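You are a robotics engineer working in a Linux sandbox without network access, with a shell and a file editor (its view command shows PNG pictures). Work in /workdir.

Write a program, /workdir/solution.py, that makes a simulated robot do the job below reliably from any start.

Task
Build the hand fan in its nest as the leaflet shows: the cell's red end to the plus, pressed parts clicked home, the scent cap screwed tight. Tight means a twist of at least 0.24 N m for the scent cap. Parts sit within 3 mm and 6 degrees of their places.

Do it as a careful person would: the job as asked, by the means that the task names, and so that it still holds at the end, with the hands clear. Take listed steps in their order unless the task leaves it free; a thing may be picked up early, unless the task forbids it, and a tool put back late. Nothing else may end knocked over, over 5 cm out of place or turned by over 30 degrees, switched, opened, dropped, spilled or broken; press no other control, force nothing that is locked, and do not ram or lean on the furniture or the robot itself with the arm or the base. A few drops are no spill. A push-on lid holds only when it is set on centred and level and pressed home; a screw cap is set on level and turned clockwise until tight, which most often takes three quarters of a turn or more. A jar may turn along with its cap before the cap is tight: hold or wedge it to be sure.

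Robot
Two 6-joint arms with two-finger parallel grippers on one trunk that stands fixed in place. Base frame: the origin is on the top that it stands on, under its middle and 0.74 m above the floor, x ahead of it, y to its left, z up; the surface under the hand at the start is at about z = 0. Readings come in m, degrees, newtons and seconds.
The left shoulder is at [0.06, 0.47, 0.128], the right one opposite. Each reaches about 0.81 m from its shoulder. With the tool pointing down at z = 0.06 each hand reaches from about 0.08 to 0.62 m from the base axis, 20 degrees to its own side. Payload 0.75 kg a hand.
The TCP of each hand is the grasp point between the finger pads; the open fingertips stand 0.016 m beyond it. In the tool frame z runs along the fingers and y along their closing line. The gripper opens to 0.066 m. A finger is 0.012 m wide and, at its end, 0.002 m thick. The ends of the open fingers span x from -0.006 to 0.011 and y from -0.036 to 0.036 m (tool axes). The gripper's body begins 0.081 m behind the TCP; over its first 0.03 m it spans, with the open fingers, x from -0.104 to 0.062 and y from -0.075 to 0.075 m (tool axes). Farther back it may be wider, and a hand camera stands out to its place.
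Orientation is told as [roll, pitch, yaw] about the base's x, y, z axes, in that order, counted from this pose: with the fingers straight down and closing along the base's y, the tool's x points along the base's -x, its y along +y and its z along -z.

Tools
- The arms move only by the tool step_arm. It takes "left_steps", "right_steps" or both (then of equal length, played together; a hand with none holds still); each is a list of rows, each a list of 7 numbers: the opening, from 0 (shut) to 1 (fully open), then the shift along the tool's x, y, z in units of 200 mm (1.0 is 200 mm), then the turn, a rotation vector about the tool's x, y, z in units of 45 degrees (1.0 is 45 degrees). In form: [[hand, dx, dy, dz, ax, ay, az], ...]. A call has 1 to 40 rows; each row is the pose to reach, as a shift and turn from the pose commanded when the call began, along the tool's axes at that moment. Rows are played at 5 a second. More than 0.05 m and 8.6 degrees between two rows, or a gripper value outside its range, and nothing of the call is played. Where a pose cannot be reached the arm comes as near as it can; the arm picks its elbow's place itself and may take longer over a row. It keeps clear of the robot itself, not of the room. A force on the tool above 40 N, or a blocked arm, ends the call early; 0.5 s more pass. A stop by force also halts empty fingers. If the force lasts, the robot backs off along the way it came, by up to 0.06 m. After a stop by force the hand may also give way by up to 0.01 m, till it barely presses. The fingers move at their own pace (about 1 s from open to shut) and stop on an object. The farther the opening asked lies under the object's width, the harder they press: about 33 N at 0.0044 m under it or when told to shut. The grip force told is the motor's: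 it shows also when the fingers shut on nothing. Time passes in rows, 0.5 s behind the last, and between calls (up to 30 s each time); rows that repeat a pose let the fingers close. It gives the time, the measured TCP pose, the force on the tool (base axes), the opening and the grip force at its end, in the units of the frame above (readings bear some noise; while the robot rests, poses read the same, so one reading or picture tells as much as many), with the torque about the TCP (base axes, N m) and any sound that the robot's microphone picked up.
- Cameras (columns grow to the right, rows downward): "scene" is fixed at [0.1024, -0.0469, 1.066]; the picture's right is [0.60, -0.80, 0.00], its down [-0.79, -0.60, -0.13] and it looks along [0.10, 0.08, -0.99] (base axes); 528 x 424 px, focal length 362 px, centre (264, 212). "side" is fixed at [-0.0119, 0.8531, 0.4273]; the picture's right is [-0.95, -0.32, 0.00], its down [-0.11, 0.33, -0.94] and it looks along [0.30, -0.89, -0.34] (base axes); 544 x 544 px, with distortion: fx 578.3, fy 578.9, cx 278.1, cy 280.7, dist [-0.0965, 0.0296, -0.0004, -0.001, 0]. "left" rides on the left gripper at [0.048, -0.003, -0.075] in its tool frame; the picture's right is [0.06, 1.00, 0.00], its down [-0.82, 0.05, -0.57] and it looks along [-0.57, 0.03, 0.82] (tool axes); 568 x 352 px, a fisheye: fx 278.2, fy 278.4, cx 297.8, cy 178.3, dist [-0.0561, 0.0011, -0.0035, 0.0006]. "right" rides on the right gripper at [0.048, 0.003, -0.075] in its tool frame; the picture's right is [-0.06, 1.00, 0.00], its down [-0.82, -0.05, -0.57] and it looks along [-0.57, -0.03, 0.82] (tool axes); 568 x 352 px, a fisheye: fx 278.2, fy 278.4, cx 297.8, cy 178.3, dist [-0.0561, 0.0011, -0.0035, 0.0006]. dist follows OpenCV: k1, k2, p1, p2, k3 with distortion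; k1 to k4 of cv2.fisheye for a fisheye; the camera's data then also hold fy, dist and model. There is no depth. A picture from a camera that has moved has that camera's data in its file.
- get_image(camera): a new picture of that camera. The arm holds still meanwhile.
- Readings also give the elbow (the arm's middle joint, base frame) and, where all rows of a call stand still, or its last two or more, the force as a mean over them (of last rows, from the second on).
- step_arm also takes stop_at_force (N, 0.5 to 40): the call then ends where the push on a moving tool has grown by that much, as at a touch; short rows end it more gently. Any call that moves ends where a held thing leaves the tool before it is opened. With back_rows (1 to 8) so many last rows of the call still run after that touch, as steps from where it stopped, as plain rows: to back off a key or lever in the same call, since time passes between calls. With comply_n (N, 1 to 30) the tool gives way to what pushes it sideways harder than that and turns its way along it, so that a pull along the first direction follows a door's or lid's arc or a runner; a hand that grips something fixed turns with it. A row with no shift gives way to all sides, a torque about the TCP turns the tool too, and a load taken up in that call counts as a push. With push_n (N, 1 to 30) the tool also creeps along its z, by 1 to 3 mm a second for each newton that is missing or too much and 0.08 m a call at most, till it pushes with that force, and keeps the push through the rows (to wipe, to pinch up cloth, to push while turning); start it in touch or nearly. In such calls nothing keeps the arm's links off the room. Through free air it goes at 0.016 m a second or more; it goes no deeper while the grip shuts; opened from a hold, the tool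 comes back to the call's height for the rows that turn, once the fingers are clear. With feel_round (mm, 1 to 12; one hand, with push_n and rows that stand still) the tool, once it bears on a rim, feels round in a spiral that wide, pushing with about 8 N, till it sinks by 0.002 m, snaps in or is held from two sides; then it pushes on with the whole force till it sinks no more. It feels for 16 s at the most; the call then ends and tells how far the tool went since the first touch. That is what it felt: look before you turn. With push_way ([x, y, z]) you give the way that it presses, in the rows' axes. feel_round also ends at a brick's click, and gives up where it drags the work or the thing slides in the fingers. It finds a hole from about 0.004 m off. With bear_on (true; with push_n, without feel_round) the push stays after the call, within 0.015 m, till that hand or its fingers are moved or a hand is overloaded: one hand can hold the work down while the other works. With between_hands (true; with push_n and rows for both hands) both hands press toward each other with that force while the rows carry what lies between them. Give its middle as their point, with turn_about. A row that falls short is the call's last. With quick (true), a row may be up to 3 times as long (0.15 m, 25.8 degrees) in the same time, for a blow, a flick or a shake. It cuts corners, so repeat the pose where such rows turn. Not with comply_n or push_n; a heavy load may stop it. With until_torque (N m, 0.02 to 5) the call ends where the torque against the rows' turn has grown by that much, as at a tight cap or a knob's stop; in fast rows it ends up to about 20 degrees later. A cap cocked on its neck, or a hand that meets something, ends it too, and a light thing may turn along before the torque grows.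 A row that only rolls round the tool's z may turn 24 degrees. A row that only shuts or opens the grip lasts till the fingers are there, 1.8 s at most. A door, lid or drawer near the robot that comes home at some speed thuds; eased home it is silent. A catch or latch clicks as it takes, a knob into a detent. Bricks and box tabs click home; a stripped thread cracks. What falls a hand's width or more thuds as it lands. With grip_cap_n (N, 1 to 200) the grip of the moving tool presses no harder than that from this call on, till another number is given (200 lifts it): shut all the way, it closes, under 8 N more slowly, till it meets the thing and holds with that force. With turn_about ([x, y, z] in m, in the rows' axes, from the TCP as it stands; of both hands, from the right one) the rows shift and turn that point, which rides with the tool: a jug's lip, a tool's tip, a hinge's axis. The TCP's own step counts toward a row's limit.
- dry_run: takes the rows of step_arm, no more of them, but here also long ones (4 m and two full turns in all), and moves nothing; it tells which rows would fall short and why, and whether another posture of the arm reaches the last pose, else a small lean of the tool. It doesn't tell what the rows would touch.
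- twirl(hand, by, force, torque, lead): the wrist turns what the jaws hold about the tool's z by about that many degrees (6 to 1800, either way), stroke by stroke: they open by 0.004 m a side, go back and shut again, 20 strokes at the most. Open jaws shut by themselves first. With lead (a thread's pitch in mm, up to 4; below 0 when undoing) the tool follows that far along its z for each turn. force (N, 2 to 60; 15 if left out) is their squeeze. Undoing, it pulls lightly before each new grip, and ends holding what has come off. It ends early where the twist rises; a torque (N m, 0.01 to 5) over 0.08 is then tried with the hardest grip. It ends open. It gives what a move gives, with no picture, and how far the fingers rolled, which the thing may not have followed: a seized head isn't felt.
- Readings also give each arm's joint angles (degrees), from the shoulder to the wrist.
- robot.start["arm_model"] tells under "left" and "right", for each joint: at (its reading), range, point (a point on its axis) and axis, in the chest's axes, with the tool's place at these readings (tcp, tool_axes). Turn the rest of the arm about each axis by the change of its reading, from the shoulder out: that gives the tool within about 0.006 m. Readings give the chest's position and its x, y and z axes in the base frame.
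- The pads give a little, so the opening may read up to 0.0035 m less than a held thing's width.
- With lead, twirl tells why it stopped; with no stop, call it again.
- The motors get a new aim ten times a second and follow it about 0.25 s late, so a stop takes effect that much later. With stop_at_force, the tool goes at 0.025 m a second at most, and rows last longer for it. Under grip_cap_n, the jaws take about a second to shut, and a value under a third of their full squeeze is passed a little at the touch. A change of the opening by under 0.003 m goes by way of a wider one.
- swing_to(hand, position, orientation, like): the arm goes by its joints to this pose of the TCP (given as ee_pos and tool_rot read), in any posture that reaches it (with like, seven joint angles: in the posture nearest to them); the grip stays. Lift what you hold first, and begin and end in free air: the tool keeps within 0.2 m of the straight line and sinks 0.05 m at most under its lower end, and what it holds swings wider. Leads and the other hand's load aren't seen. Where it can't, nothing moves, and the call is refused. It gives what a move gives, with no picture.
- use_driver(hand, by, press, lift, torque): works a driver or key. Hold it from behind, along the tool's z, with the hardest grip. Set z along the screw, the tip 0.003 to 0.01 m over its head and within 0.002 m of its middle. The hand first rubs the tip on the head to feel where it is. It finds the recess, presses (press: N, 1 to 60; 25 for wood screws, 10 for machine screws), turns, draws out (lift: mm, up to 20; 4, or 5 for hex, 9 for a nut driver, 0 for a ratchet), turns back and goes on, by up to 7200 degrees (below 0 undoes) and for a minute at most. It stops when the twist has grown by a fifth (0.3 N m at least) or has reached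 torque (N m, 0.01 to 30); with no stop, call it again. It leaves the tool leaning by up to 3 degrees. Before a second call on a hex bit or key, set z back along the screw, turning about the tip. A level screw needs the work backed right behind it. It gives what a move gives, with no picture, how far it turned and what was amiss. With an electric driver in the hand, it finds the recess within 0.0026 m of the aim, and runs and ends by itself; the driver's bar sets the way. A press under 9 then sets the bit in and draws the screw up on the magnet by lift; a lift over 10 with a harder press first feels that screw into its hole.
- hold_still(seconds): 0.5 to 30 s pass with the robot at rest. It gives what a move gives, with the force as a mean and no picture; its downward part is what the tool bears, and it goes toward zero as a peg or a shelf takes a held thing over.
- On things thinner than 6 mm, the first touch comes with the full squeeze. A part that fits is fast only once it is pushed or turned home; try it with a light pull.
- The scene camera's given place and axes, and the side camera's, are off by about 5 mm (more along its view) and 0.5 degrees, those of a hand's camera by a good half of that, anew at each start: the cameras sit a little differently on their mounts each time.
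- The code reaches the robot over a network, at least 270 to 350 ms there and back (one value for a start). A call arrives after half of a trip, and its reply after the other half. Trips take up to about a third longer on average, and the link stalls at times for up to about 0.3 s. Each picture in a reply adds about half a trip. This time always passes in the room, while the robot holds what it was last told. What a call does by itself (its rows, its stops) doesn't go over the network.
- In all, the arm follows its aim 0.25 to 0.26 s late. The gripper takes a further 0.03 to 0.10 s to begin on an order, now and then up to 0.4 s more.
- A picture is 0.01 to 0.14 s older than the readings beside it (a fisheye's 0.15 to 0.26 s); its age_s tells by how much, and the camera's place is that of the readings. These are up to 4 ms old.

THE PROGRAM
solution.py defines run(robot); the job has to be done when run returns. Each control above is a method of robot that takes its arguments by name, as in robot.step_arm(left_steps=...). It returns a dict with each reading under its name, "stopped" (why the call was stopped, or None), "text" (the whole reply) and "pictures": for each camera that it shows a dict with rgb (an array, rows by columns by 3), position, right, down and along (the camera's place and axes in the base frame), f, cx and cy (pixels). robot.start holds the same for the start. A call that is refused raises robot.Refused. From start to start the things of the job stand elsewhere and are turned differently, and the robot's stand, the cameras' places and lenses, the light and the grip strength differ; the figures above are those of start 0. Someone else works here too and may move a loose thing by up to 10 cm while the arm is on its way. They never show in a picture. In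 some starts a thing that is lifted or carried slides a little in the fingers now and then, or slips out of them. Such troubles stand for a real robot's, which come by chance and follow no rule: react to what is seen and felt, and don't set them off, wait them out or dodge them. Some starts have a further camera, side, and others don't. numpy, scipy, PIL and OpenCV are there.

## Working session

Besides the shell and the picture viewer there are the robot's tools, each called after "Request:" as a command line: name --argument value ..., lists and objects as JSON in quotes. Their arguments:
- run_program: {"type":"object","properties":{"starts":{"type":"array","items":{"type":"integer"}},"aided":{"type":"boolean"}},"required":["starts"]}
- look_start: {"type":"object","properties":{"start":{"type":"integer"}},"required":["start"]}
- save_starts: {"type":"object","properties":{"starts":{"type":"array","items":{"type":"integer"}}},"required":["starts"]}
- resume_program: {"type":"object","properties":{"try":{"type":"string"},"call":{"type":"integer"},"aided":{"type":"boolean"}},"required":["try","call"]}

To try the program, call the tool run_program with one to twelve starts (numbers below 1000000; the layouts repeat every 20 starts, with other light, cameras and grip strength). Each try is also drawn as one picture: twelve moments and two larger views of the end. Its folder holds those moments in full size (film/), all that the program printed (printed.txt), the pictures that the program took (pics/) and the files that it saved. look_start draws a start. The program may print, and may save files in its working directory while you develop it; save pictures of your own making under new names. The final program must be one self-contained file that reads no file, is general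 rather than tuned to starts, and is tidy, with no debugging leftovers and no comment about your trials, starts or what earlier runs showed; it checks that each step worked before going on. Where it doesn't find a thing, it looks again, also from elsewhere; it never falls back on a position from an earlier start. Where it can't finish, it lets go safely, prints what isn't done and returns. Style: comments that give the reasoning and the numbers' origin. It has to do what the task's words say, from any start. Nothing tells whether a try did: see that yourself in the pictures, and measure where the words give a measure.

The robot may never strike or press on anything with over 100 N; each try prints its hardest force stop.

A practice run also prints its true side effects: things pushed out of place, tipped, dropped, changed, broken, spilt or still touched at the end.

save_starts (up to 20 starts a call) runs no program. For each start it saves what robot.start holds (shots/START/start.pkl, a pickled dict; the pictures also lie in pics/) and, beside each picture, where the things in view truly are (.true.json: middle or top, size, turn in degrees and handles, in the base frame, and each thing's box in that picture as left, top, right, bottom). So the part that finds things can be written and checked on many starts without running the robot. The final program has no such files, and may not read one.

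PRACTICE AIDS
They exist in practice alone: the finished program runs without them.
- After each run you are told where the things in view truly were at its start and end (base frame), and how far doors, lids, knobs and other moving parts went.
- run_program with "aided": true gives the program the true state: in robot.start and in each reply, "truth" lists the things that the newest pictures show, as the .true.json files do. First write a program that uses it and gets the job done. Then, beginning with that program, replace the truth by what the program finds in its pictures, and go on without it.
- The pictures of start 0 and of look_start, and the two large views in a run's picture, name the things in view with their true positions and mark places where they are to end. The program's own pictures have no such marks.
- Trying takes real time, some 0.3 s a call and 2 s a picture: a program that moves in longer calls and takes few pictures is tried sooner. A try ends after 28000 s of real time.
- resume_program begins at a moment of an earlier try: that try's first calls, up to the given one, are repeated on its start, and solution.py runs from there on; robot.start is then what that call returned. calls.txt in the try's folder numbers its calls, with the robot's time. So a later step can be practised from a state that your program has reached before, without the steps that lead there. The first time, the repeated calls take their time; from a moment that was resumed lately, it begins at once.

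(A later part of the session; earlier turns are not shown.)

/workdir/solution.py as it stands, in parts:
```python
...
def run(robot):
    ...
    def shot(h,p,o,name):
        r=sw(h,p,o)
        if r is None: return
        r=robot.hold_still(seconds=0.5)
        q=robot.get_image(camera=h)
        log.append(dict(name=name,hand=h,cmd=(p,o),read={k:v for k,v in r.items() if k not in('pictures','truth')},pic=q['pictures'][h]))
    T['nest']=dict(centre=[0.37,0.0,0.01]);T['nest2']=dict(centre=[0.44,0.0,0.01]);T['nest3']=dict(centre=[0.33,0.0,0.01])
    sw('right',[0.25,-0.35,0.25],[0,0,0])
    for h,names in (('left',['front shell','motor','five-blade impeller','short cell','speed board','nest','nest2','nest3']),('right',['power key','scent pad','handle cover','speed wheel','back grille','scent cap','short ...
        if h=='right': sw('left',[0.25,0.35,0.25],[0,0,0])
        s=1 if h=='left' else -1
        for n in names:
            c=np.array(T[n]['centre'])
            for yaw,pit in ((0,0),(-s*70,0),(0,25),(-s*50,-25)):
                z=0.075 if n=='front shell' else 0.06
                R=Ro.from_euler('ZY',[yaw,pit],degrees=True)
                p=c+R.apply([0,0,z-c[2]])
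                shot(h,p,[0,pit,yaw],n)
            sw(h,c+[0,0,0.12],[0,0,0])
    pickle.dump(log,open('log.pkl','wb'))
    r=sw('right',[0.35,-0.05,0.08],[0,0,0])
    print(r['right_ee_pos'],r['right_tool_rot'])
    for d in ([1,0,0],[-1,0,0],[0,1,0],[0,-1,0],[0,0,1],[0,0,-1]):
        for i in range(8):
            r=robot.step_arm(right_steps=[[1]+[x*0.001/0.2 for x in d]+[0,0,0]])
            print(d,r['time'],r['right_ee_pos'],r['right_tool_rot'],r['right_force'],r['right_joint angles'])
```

View /workdir/tmp/a.png

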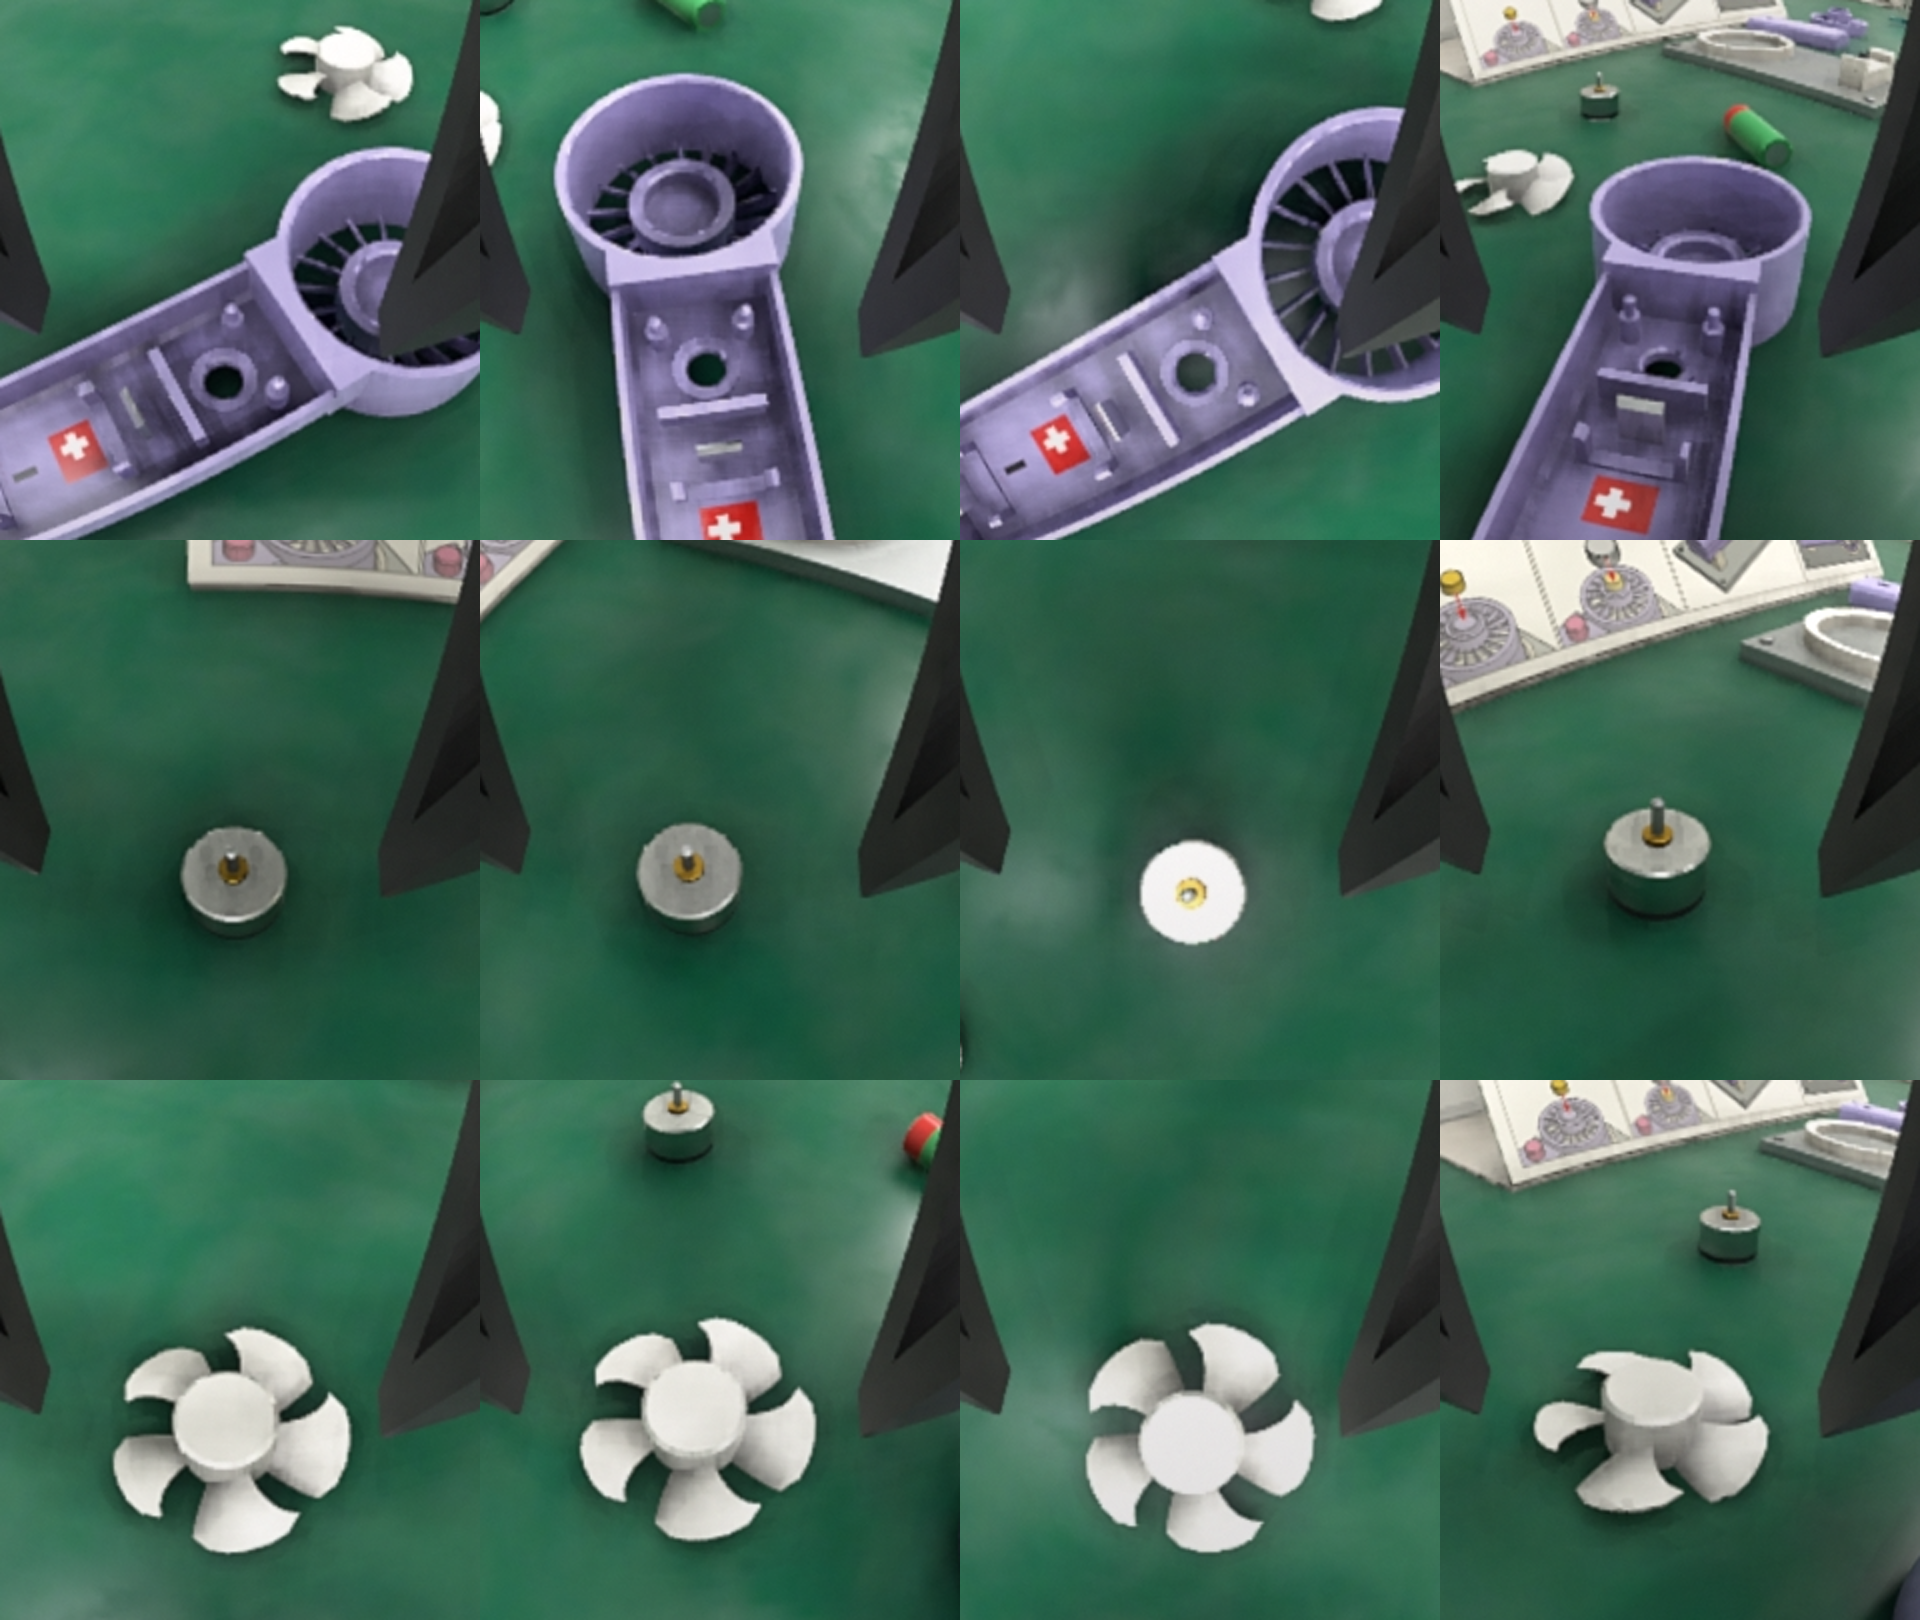

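View /workdir/tmp/b.png

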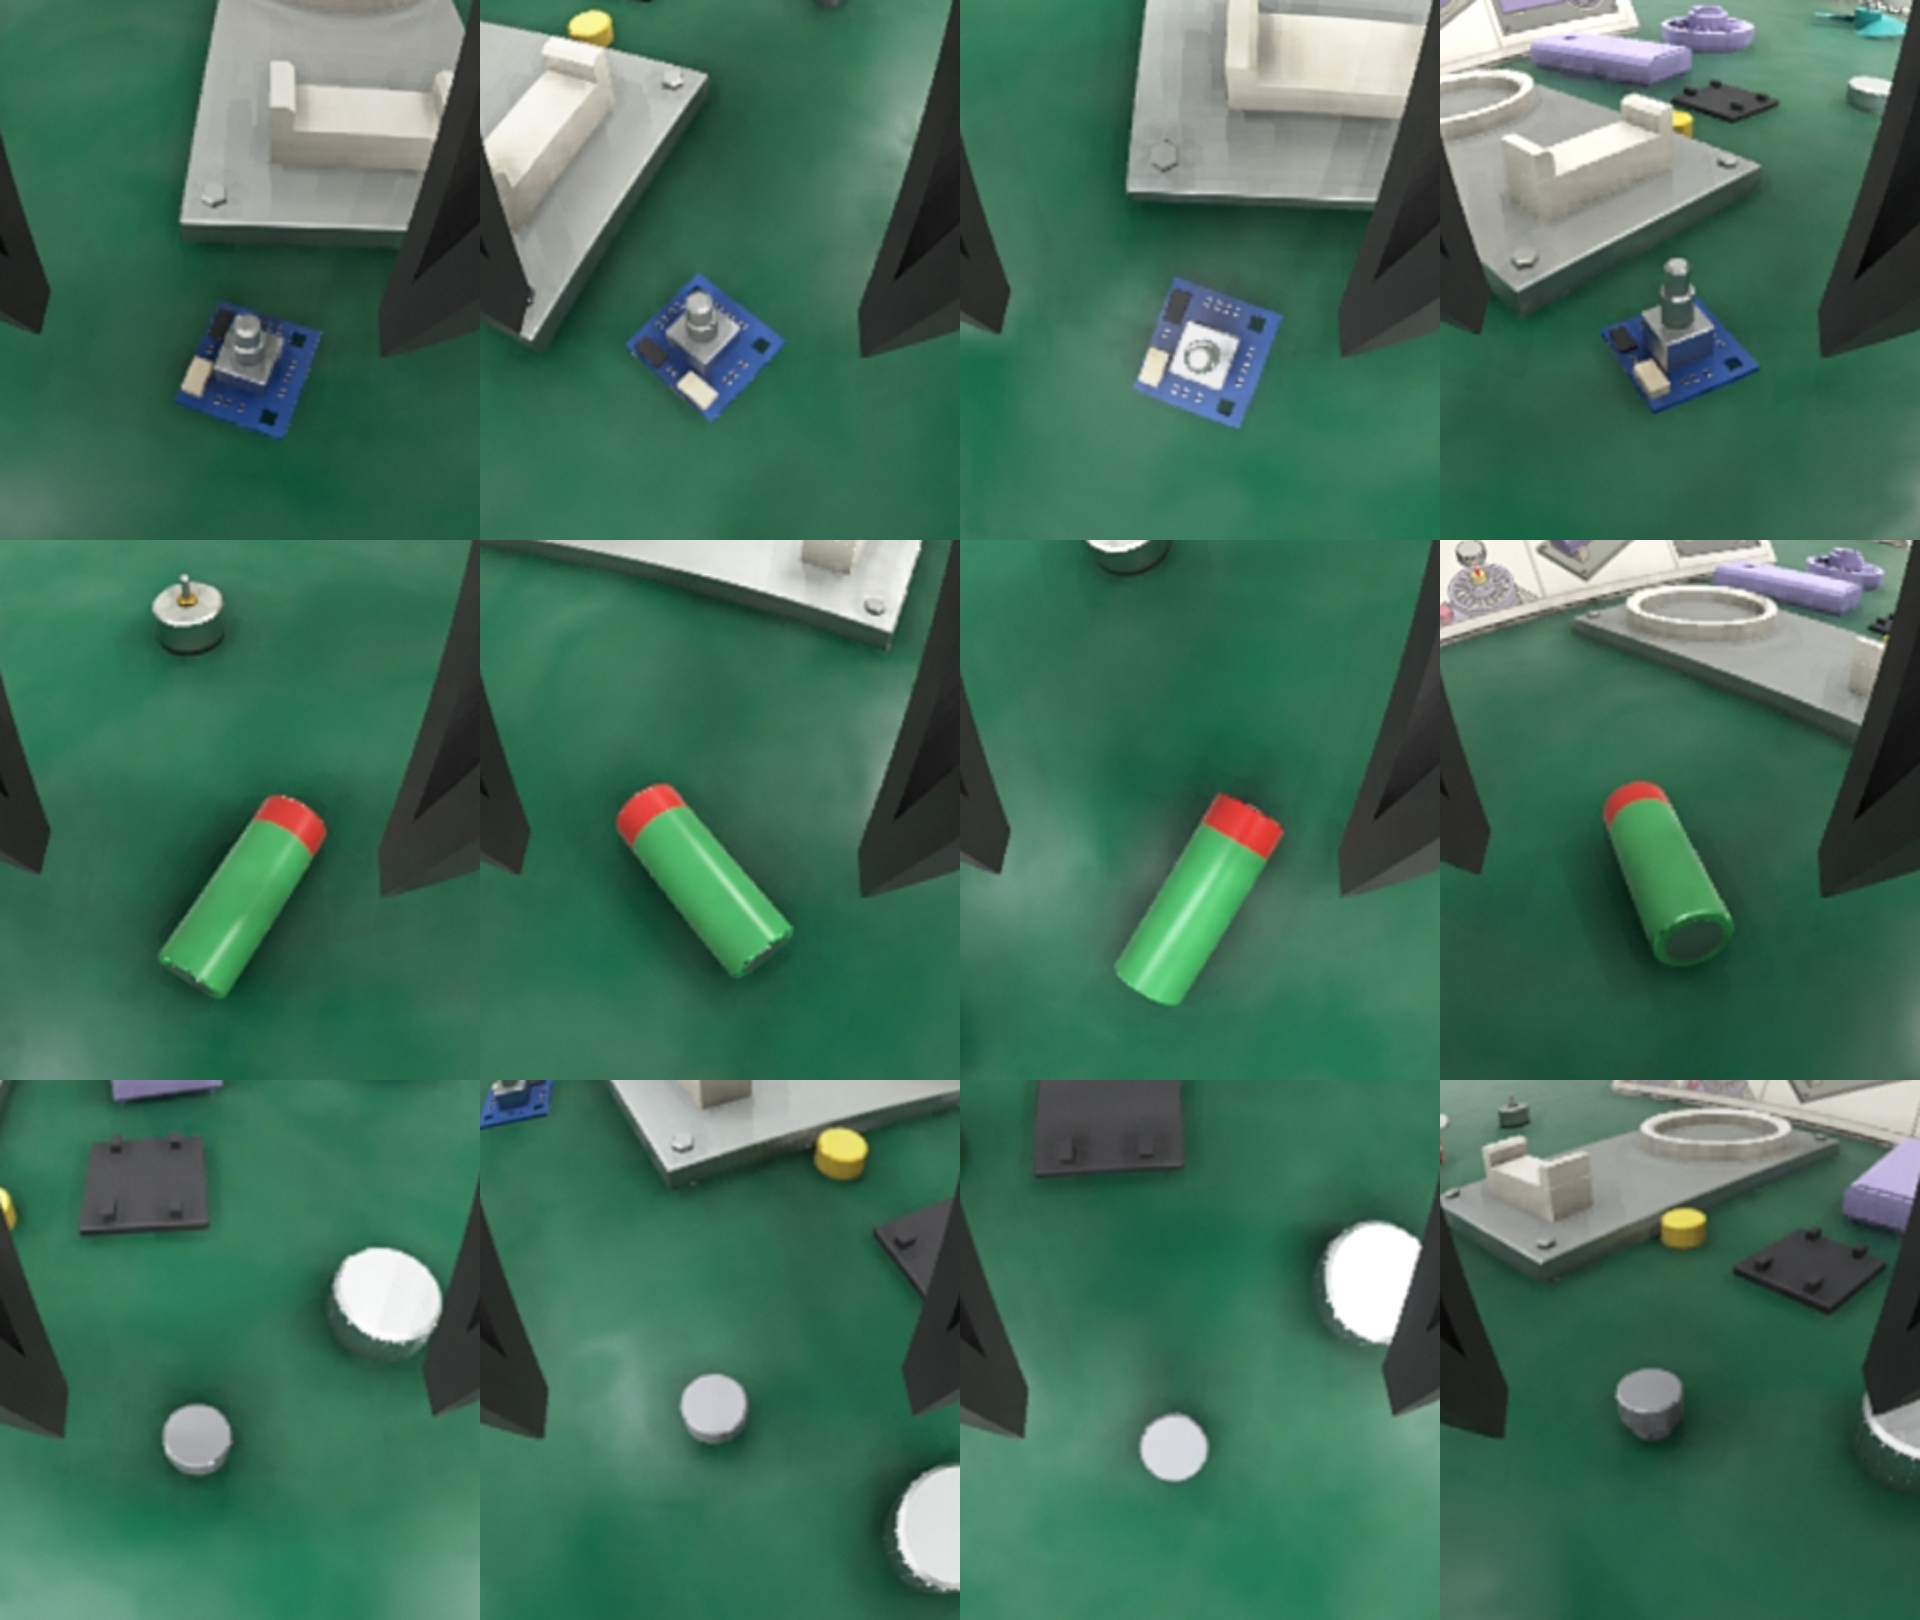

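View /workdir/tmp/c.png

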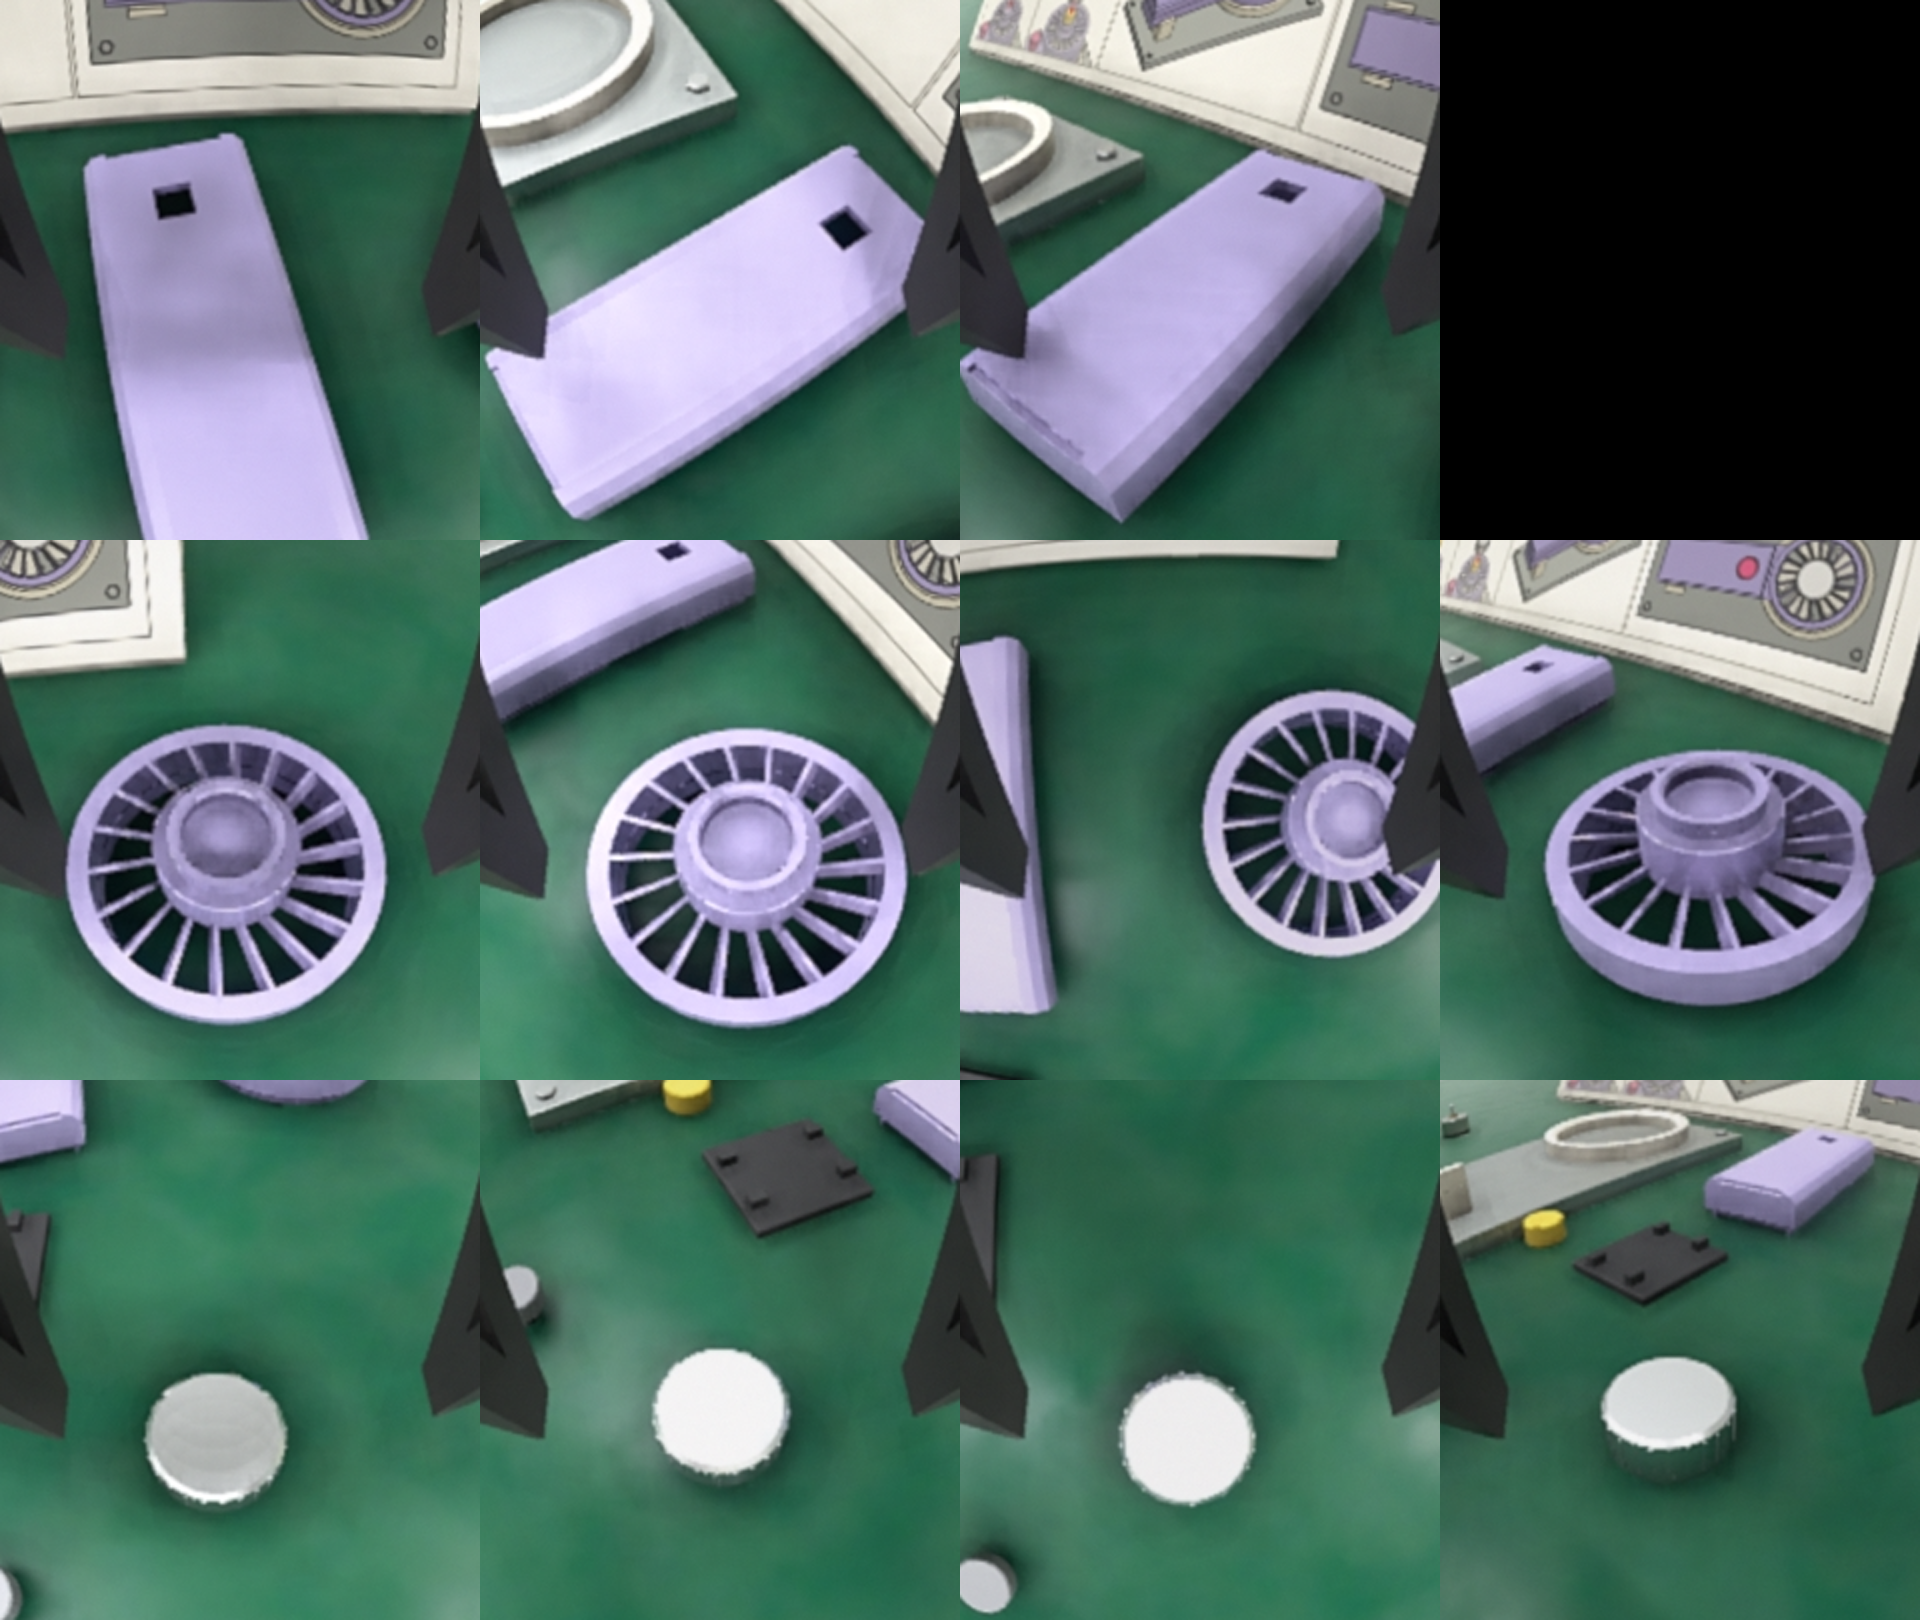

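```bash
cd /workdir; cat > tmp/v.py <<'E'
import pickle,cv2,numpy as np,sys
log=pickle.load(open('runs/004_start0/log.pkl','rb'))
for i,l in enumerate(log): 
    if 'nest' in l['name']: print(i,l['name'],l['hand'],np.round(l['cmd'][0],3),l['cmd'][1])
ids=[i for i,l in enumerate(log) if 'nest' in l['name']]
ims=[cv2.resize(log[i]['pic']['rgb'][:,:,::-1],None,fx=1.1,fy=1.1,interpolation=cv2.INTER_CUBIC) for i in ids]
for im,i in zip(ims,ids): cv2.putText(im,str(i),(3,14),0,0.5,(0,255,255),1)
while len(ims)%3: ims.append(ims[0]*0)
cv2.imwrite('tmp/a.png',np.vstack([np.hstack(ims[i:i+3]) for i in range(0,len(ims),3)]))
for i in range(20):
    s=pickle.load(open(f'shots/{i}/start.pkl','rb'))
    p=s['pictures']['left'];q=s['pictures']['right']
    print(i,list(s['pictures']),p['rgb'].shape,p['f'],p['cx'],p['cy'],p.get('dist'),q['f'],q['cx'],s['left_ee_pos'],s['right_ee_pos'],s['chest position'])
E
python3 tmp/v.py
```

```text
20 nest left [0.37 0.   0.06] [0, 0, 0]
21 nest left [0.37 0.   0.06] [0, 0, -70]
22 nest left [0.356 0.016 0.055] [0, -25, -50]
23 nest2 left [0.426 0.016 0.055] [0, -25, -50]
24 nest3 left [0.33 0.   0.06] [0, 0, 0]
25 nest3 left [0.33 0.   0.06] [0, 0, -70]
26 nest3 left [0.316 0.016 0.055] [0, -25, -50]
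54 nest right [0.37 0.   0.06] [0, 0, 0]
55 nest right [0.37 0.   0.06] [0, 0, 70]
56 nest right [ 0.356 -0.016  0.055] [0, -25, 50]
0 ['scene', 'right', 'left', 'side'] (352, 568, 3) 278.2 297.8 178.3 [-0.0561  0.0011 -0.0035  0.0006] 278.2 297.8 [0.3228, 0.1432, 0.2188] [0.3202, -0.1458, 0.2186] [-0.0001, 0.0, 0.128]
1 ['scene', 'right', 'left', 'side'] (352, 568, 3) 278.2 297.8 178.3 [-0.0561  0.0011 -0.0035  0.0006] 278.2 297.8 [0.4078, 0.3027, 0.2188] [0.347, -0.0528, 0.2174] [0.0001, 0.0001, 0.1279]
2 ['scene', 'right', 'left', 'side'] (352, 568, 3) 278.2 297.8 178.3 [-0.0561  0.0011 -0.0035  0.0006] 278.2 297.8 [0.3216, 0.268, 0.2701] [0.2853, -0.0355, 0.2431] [-0.0002, -0.0001, 0.128]
3 ['scene', 'right', 'left', 'side'] (352, 568, 3) 278.2 297.8 178.3 [-0.0561  0.0011 -0.0035  0.0006] 278.2 297.8 [0.3424, 0.0828, 0.2181] [0.3574, -0.2163, 0.2192] [0.0, -0.0001, 0.1279]
4 ['scene', 'right', 'left', 'side'] (352, 568, 3) 278.2 297.8 178.3 [-0.0561  0.0011 -0.0035  0.0006] 278.2 297.8 [0.347, 0.0592, 0.2169] [0.2844, -0.2101, 0.2933] [0.0001, -0.0001, 0.1279]
5 ['scene', 'right', 'left', 'side'] (352, 568, 3) 278.2 297.8 178.3 [-0.0561  0.0011 -0.0035  0.0006] 278.2 297.8 [0.3538, 0.2225, 0.2195] [0.2773, -0.0748, 0.2574] [-0.0001, 0.0004, 0.1279]
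6 ['scene', 'right', 'left', 'side'] (352, 568, 3) 278.2 297.8 178.3 [-0.0561  0.0011 -0.0035  0.0006] 278.2 297.8 [0.3061, 0.1767, 0.2495] [0.3332, -0.1132, 0.2183] [0.0001, -0.0, 0.128]
7 ['scene', 'right', 'left', 'side'] (352, 568, 3) 278.2 297.8 178.3 [-0.0561  0.0011 -0.0035  0.0006] 278.2 297.8 [0.3702, 0.1944, 0.2192] [0.3439, -0.0722, 0.2177] [0.0001, -0.0001, 0.1281]
8 ['scene', 'right', 'left', 'side'] (352, 568, 3) 278.2 297.8 178.3 [-0.0561  0.0011 -0.0035  0.0006] 278.2 297.8 [0.3281, 0.1295, 0.2189] [0.323, -0.1393, 0.2185] [0.0002, 0.0001, 0.1279]
9 ['scene', 'right', 'left', 'side'] (352, 568, 3) 278.2 297.8 178.3 [-0.0561  0.0011 -0.0035  0.0006] 278.2 297.8 [0.3709, 0.1917, 0.2186] [0.3292, -0.1291, 0.2674] [0.0, 0.0002, 0.1281]
10 ['scene', 'right', 'left', 'side'] (352, 568, 3) 278.2 297.8 178.3 [-0.0561  0.0011 -0.0035  0.0006] 278.2 297.8 [0.329, 0.1284, 0.2632] [0.3173, -0.1521, 0.2193] [-0.0, -0.0001, 0.1282]
11 ['scene', 'right', 'left', 'side'] (352, 568, 3) 278.2 297.8 178.3 [-0.0561  0.0011 -0.0035  0.0006] 278.2 297.8 [0.3343, 0.1113, 0.2186] [0.3351, -0.1073, 0.2183] [0.0001, -0.0002, 0.128]
12 ['scene', 'right', 'left', 'side'] (352, 568, 3) 278.2 297.8 178.3 [-0.0561  0.0011 -0.0035  0.0006] 278.2 297.8 [0.3476, 0.0553, 0.2172] [0.3548, -0.2211, 0.2426] [-0.0, -0.0001, 0.128]
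13 ['scene', 'right', 'left', 'side'] (352, 568, 3) 278.2 297.8 178.3 [-0.0561  0.0011 -0.0035  0.0006] 278.2 297.8 [0.2908, 0.2028, 0.2911] [0.3505, -0.0318, 0.2173] [-0.0001, 0.0001, 0.1282]
14 ['scene', 'right', 'left', 'side'] (352, 568, 3) 278.2 297.8 178.3 [-0.0561  0.0011 -0.0035  0.0006] 278.2 297.8 [0.3145, 0.1622, 0.2814] [0.3371, -0.0988, 0.2181] [-0.0001, -0.0001, 0.128]
15 ['scene', 'right', 'left', 'side'] (352, 568, 3) 278.2 297.8 178.3 [-0.0561  0.0011 -0.0035  0.0006] 278.2 297.8 [0.3514, 0.0328, 0.2175] [0.3298, -0.2576, 0.257] [-0.0, 0.0003, 0.128]
16 ['scene', 'right', 'left', 'side'] (352, 568, 3) 278.2 297.8 178.3 [-0.0561  0.0011 -0.0035  0.0006] 278.2 297.8 [0.2874, 0.0161, 0.2371] [0.3446, -0.236, 0.2197] [0.0001, -0.0, 0.128]
17 ['scene', 'right', 'left', 'side'] (352, 568, 3) 278.2 297.8 178.3 [-0.0561  0.0011 -0.0035  0.0006] 278.2 297.8 [0.3385, 0.0998, 0.2177] [0.3542, -0.2218, 0.2414] [0.0002, -0.0001, 0.128]
18 ['scene', 'right', 'left', 'side'] (352, 568, 3) 278.2 297.8 178.3 [-0.0561  0.0011 -0.0035  0.0006] 278.2 297.8 [0.3942, 0.4702, 0.2017] [0.2856, -0.3063, 0.3241] [0.0, -0.0001, 0.1281]
19 ['scene', 'right', 'left', 'side'] (352, 568, 3) 278.2 297.8 178.3 [-0.0561  0.0011 -0.0035  0.0006] 278.2 297.8 [0.2681, 0.2325, 0.3357] [0.2862, -0.0235, 0.2175] [-0.0, -0.0002, 0.128]
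```

View /workdir/tmp/a.png

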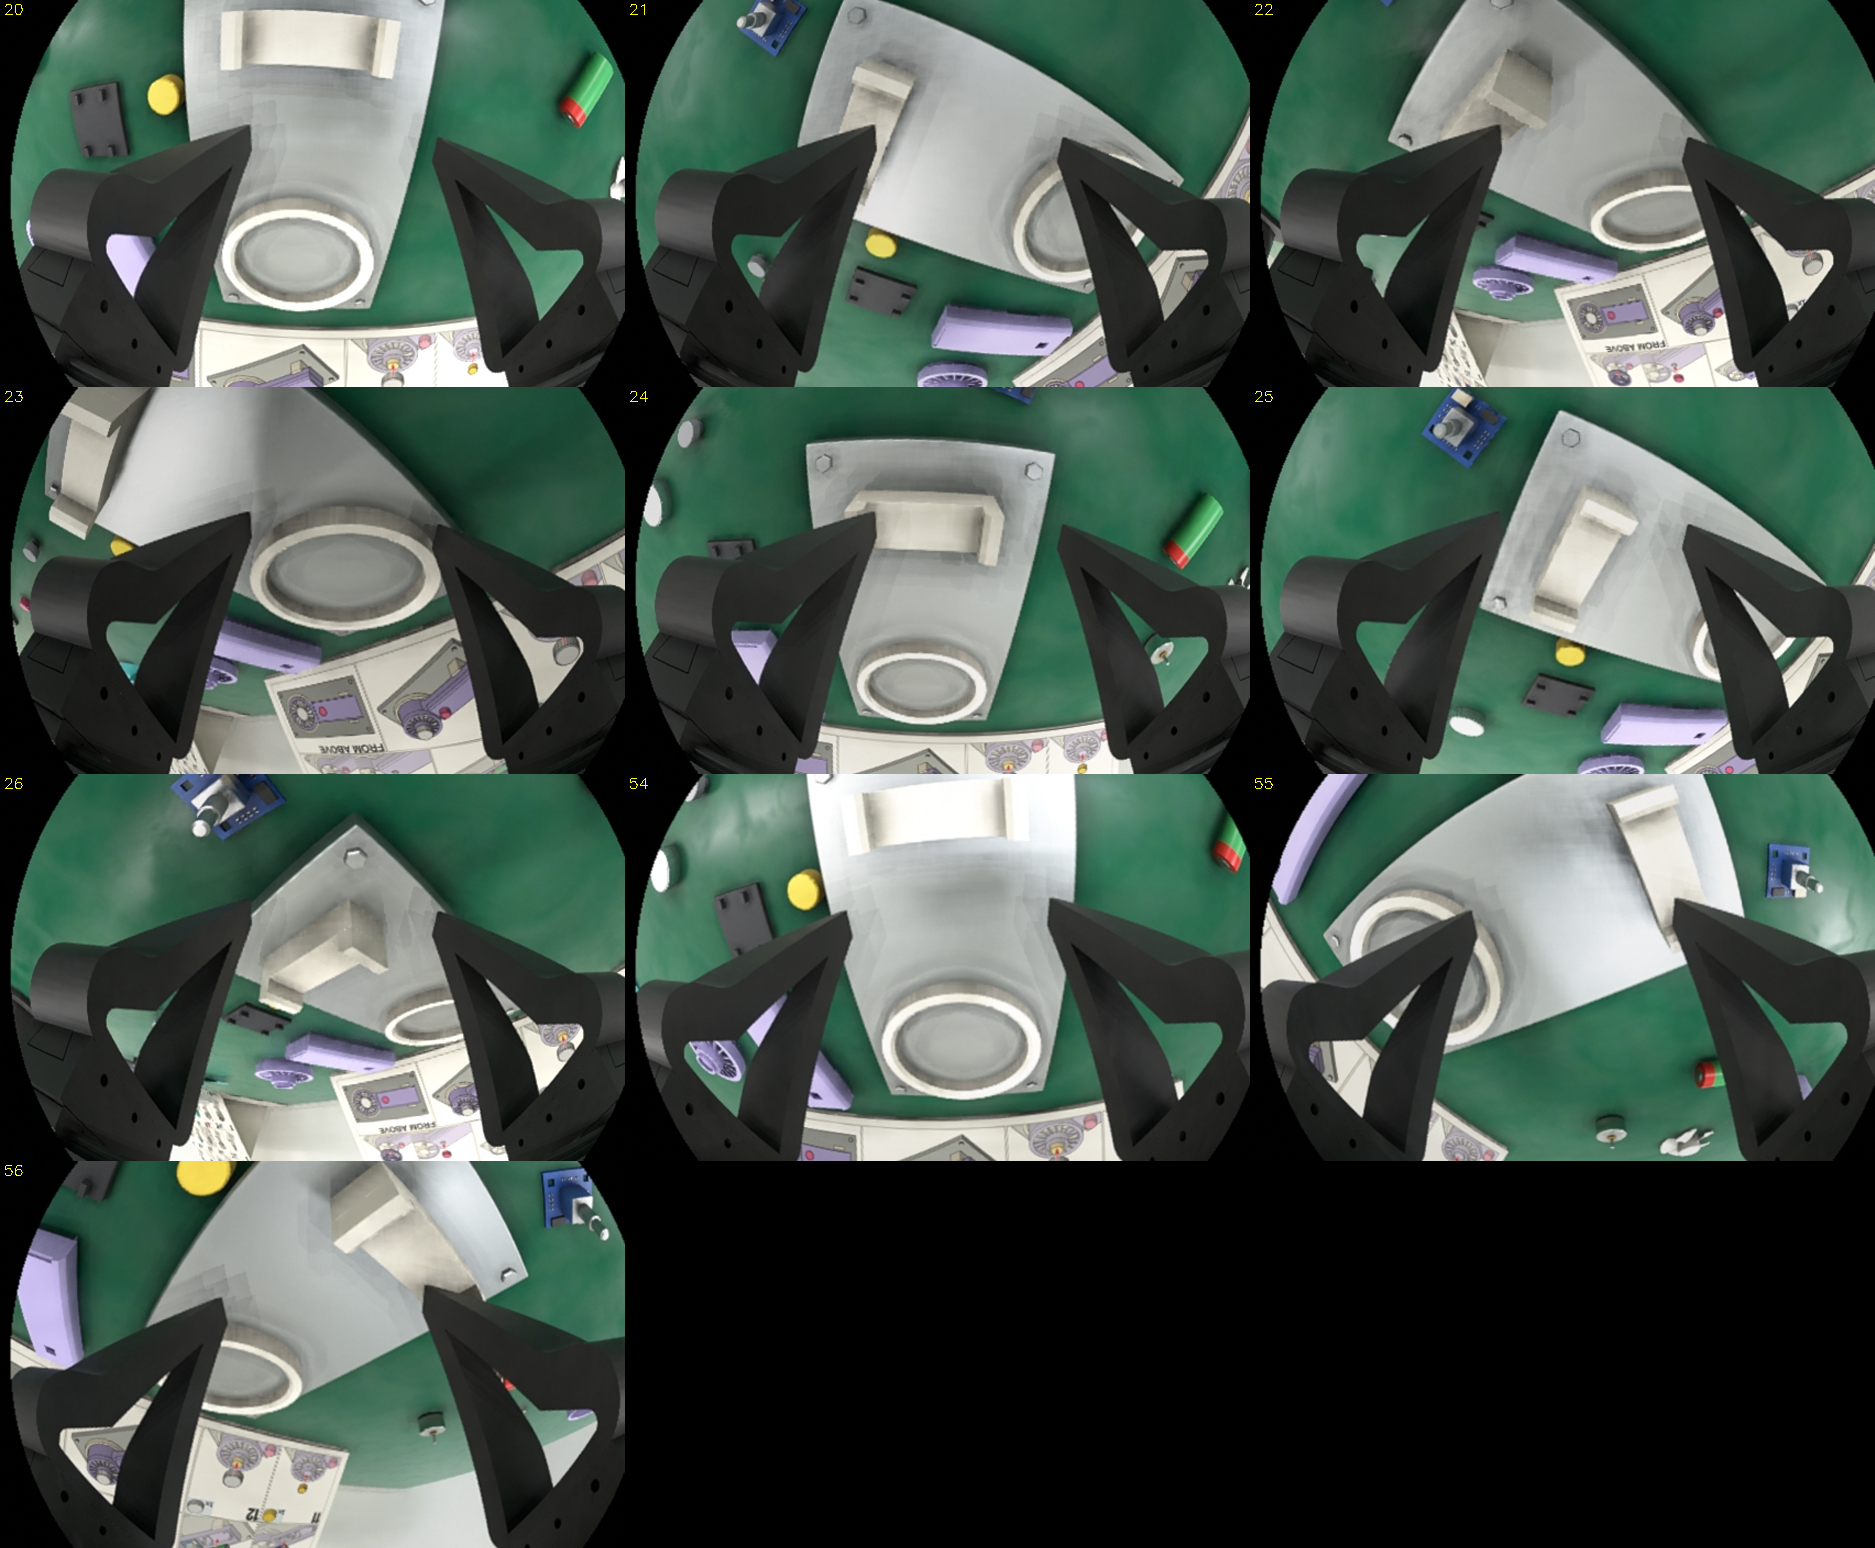

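```bash
mkdir -p /workdir/dev; cd /workdir; cat > dev/geo.py <<'E'
import numpy as np, cv2, json, pickle
from scipy.spatial.transform import Rotation as Rot
DOWN=np.diag([-1.,1.,-1.])
def pose(R=np.eye(3),p=(0,0,0)):
    T=np.eye(4);T[:3,:3]=R;T[:3,3]=p;return T
def inv(T):
    return pose(T[:3,:3].T,-T[:3,:3].T@T[:3,3])
def rotv(v): return cv2.Rodrigues(np.asarray(v,float))[0]
def vrot(R): return Rot.from_matrix(R).as_rotvec()
def twist(x): return pose(rotv(x[3:6]),x[:3])
def untwist(T): return np.r_[T[:3,3],vrot(T[:3,:3])]
def apply(T,P): return np.asarray(P)@T[:3,:3].T+T[:3,3]
def flat(x,y,yaw,z=0): return pose(rotv([0,0,yaw]),[x,y,z])
def tool_pose(r,h):
    return pose(Rot.from_euler('xyz',r[h+'_tool_rot'],degrees=True).as_matrix()@DOWN,r[h+'_ee_pos'])
class Lens:
    def __init__(s,p):
        s.f=np.array([p['f'],p.get('fy',p['f'])]);s.c=np.array([p['cx'],p['cy']])
        s.fish=p.get('model')=='fisheye'
        s.k=np.array(p.get('dist',np.zeros(5)),float)
    def project(s,P):
        P=np.asarray(P,float);x,y,z=P[...,0],P[...,1],P[...,2];k=s.k
        if s.fish:
            r=np.hypot(x,y)+1e-12;t=np.arctan2(r,z);t2=t*t
            g=t*(1+t2*(k[0]+t2*(k[1]+t2*(k[2]+t2*k[3]))))/r
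            return np.stack([x*g,y*g],-1)*s.f+s.c
        z=np.maximum(z,1e-3);x=x/z;y=y/z;r2=np.minimum(x*x+y*y,1.5)
        g=1+r2*(k[0]+r2*(k[1]+r2*k[4]))
        return np.stack([x*g+2*k[2]*x*y+k[3]*(r2+2*x*x),y*g+k[2]*(r2+2*y*y)+2*k[3]*x*y],-1)*s.f+s.c
    def ray(s,uv):
        d=(np.asarray(uv,float)-s.c)/s.f;k=s.k
        if s.fish:
            td=np.linalg.norm(d,axis=-1)+1e-12;t=td.copy()
            for _ in range(8):
                t2=t*t;t=td/(1+t2*(k[0]+t2*(k[1]+t2*(k[2]+t2*k[3]))))
            return np.concatenate([d*(np.sin(t)/td)[...,None],np.cos(t)[...,None]],-1)
        x=d.copy();one=np.ones(d.shape[:-1]+(1,))
        for _ in range(8): x=x+d-(s.project(np.concatenate([x,one],-1))-s.c)/s.f
        v=np.concatenate([x,one],-1);return v/np.linalg.norm(v,axis=-1,keepdims=True)
def cam_pose(p):
    R=np.array([p['right'],p['down'],p['along']],float).T
    u,_,vt=np.linalg.svd(R);return pose(u@vt,p['position'])
def ortho(rgb,lens,T,x0,x1,y0,y1,z,res):
    # up = +x, left = +y
    X,Y=np.meshgrid(np.arange(x1,x0,-res),np.arange(y1,y0,-res),indexing='ij')
    uv=lens.project(apply(inv(T),np.stack([X,Y,X*0+z],-1))).astype(np.float32)
    return cv2.remap(np.ascontiguousarray(rgb),uv[...,0],uv[...,1],cv2.INTER_CUBIC)
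def hit(lens,T,uv,z):
    d=lens.ray(uv)@T[:3,:3].T
    return T[:3,3]+d*((z-T[2,3])/d[...,2])[...,None]
def truth(i):
    T={}
    for c in ['scene','left','right','side']:
        for t in json.load(open(f'/workdir/shots/{i}/pics/000_{c}.true.json'))['things']: T[t['name']]=t
    return T
class Chain:
    J=[0,1,3,4,5,6]
    def __init__(s,m,chest):
        s.q0=np.radians(np.array(m['at'])[s.J]);s.lim=np.radians(np.array(m['range'])[s.J])
        s.pt=np.array(m['point'])[s.J]+chest;s.ax=np.array(m['axis'])[s.J];s.ax/=np.linalg.norm(s.ax,axis=1,keepdims=True)
        u,_,vt=np.linalg.svd(np.array(m['tool_axes']).T);s.T0=pose(u@vt,np.array(m['tcp'])+chest)
    def fk(s,q,jac=False):
        T=np.eye(4);ax=[];pt=[]
        for a,p,d in zip(s.ax,s.pt,q-s.q0):
            ax.append(T[:3,:3]@a);pt.append(apply(T,p))
            R=rotv(a*d);T=T@pose(R,p-R@p)
        T=T@s.T0
        if not jac: return T
        ax=np.array(ax);pt=np.array(pt)
        return T,np.vstack([np.cross(ax,T[:3,3]-pt).T,ax.T]),ax,pt
    def ik(s,G,q):
        q=np.array(q,float)
        for _ in range(30):
            T,J,_,_=s.fk(q,True);e=np.r_[G[:3,3]-T[:3,3],vrot(G[:3,:3]@T[:3,:3].T)]
            if np.abs(e).max()<1e-7: break
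            d=np.linalg.solve(J.T@J+1e-8*np.eye(6),J.T@e);q+=d*min(1,0.3/np.abs(d).max())
        return q
E
cat > tmp/v.py <<'E'
import sys;sys.path.insert(0,'dev')
from geo import *
ims=[]
for i in range(20):
    s=pickle.load(open(f'shots/{i}/start.pkl','rb'));p=s['pictures']['scene']
    T=truth(i);c=T['short cell rest']['centre']
    im=ortho(p['rgb'],Lens(p),cam_pose(p),c[0]-0.13,c[0]+0.22,c[1]-0.03,c[1]+0.23,0.008,0.001)[:,:,::-1].copy()
    for k in range(0,350,50): cv2.line(im,(0,20+k),(10,20+k),(0,255,255))
    for k in range(0,260,50): cv2.line(im,(30+k,0),(30+k,10),(0,255,255))
    cv2.putText(im,f'{i} {c[0]} {c[1]}',(3,340),0,0.5,(0,255,255),1)
    ims.append(im[:350,:260])
ims.append(ims[0]*0)
cv2.imwrite('tmp/a.png',np.vstack([np.hstack(ims[i:i+7]) for i in range(0,21,7)]))
log=pickle.load(open('runs/004_start0/log.pkl','rb'))
for l in log[:3]+log[-3:]:
    X=inv(tool_pose(l['read'],l['hand']))@cam_pose(l['pic']);print(l['hand'],X[:3,3].round(4),np.degrees(vrot(X[:3,:3])).round(2))
s=pickle.load(open(f'shots/0/start.pkl','rb'))
for l in log[::6]:
    h=l['hand'];ch=Chain(s['arm_model'][h],np.array([0,0,0.128]));q=np.radians(np.array(l['read'][h+'_joint angles'])[ch.J])
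    T=tool_pose(l['read'],h);e=untwist(inv(T)@ch.fk(q));print(h,(e[:3]*1000).round(1),np.degrees(e[3:]).round(2),np.degrees(ch.ik(T,q)-q).round(2))
E
python3 tmp/v.py
```

```text
left [ 0.0466 -0.0029 -0.0759] [-28.27 -26.42  83.7 ]
left [ 0.0474 -0.0019 -0.076 ] [-28.11 -26.31  83.68]
left [ 0.0469 -0.0028 -0.0762] [-28.26 -26.44  83.62]
right [ 0.0474  0.0034 -0.0753] [-27.   -28.53  90.32]
right [ 0.0474  0.0028 -0.0752] [-26.93 -28.69  90.2 ]
right [ 0.0475  0.0028 -0.075 ] [-26.93 -28.69  90.19]
left [-0.2  0.3  0.3] [-0.1   0.01 -0.01] [ 0.03 -0.07 -0.    0.08 -0.01 -0.02]
left [-0.1  0.1  0.1] [-0.02 -0.   -0.07] [ 0.   -0.01 -0.    0.02  0.   -0.06]
left [-0.1  0.2 -0.2] [ 0.03 -0.01 -0.05] [ 0.03  0.05 -0.04 -0.01  0.01 -0.02]
left [ 0.4 -0.1  0.1] [-0.02  0.04  0.03] [-0.04  0.   -0.01 -0.03 -0.02  0.  ]
left [ 0.3 -0.2 -0. ] [-0.01 -0.03  0.04] [-0.05 -0.    0.01  0.04  0.   -0.02]
right [-0.1 -0.2  0.1] [0.03 0.01 0.05] [ 0.02 -0.02  0.02  0.05 -0.02 -0.08]
right [ 0.1 -0.1  0.4] [0.04 0.01 0.02] [ 0.01  0.   -0.08  0.04  0.09 -0.02]
right [-0.3  0.2 -0.1] [-0.03 -0.05  0.06] [-0.   -0.03  0.07 -0.01  0.02 -0.06]
right [0.2 0.1 0. ] [0.05 0.02 0.03] [-0.04  0.    0.01  0.02 -0.04 -0.06]
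right [ 0.  -0.   0.4] [0.06 0.09 0.07] [ 0.01 -0.12  0.14 -0.04 -0.13 -0.05]
```

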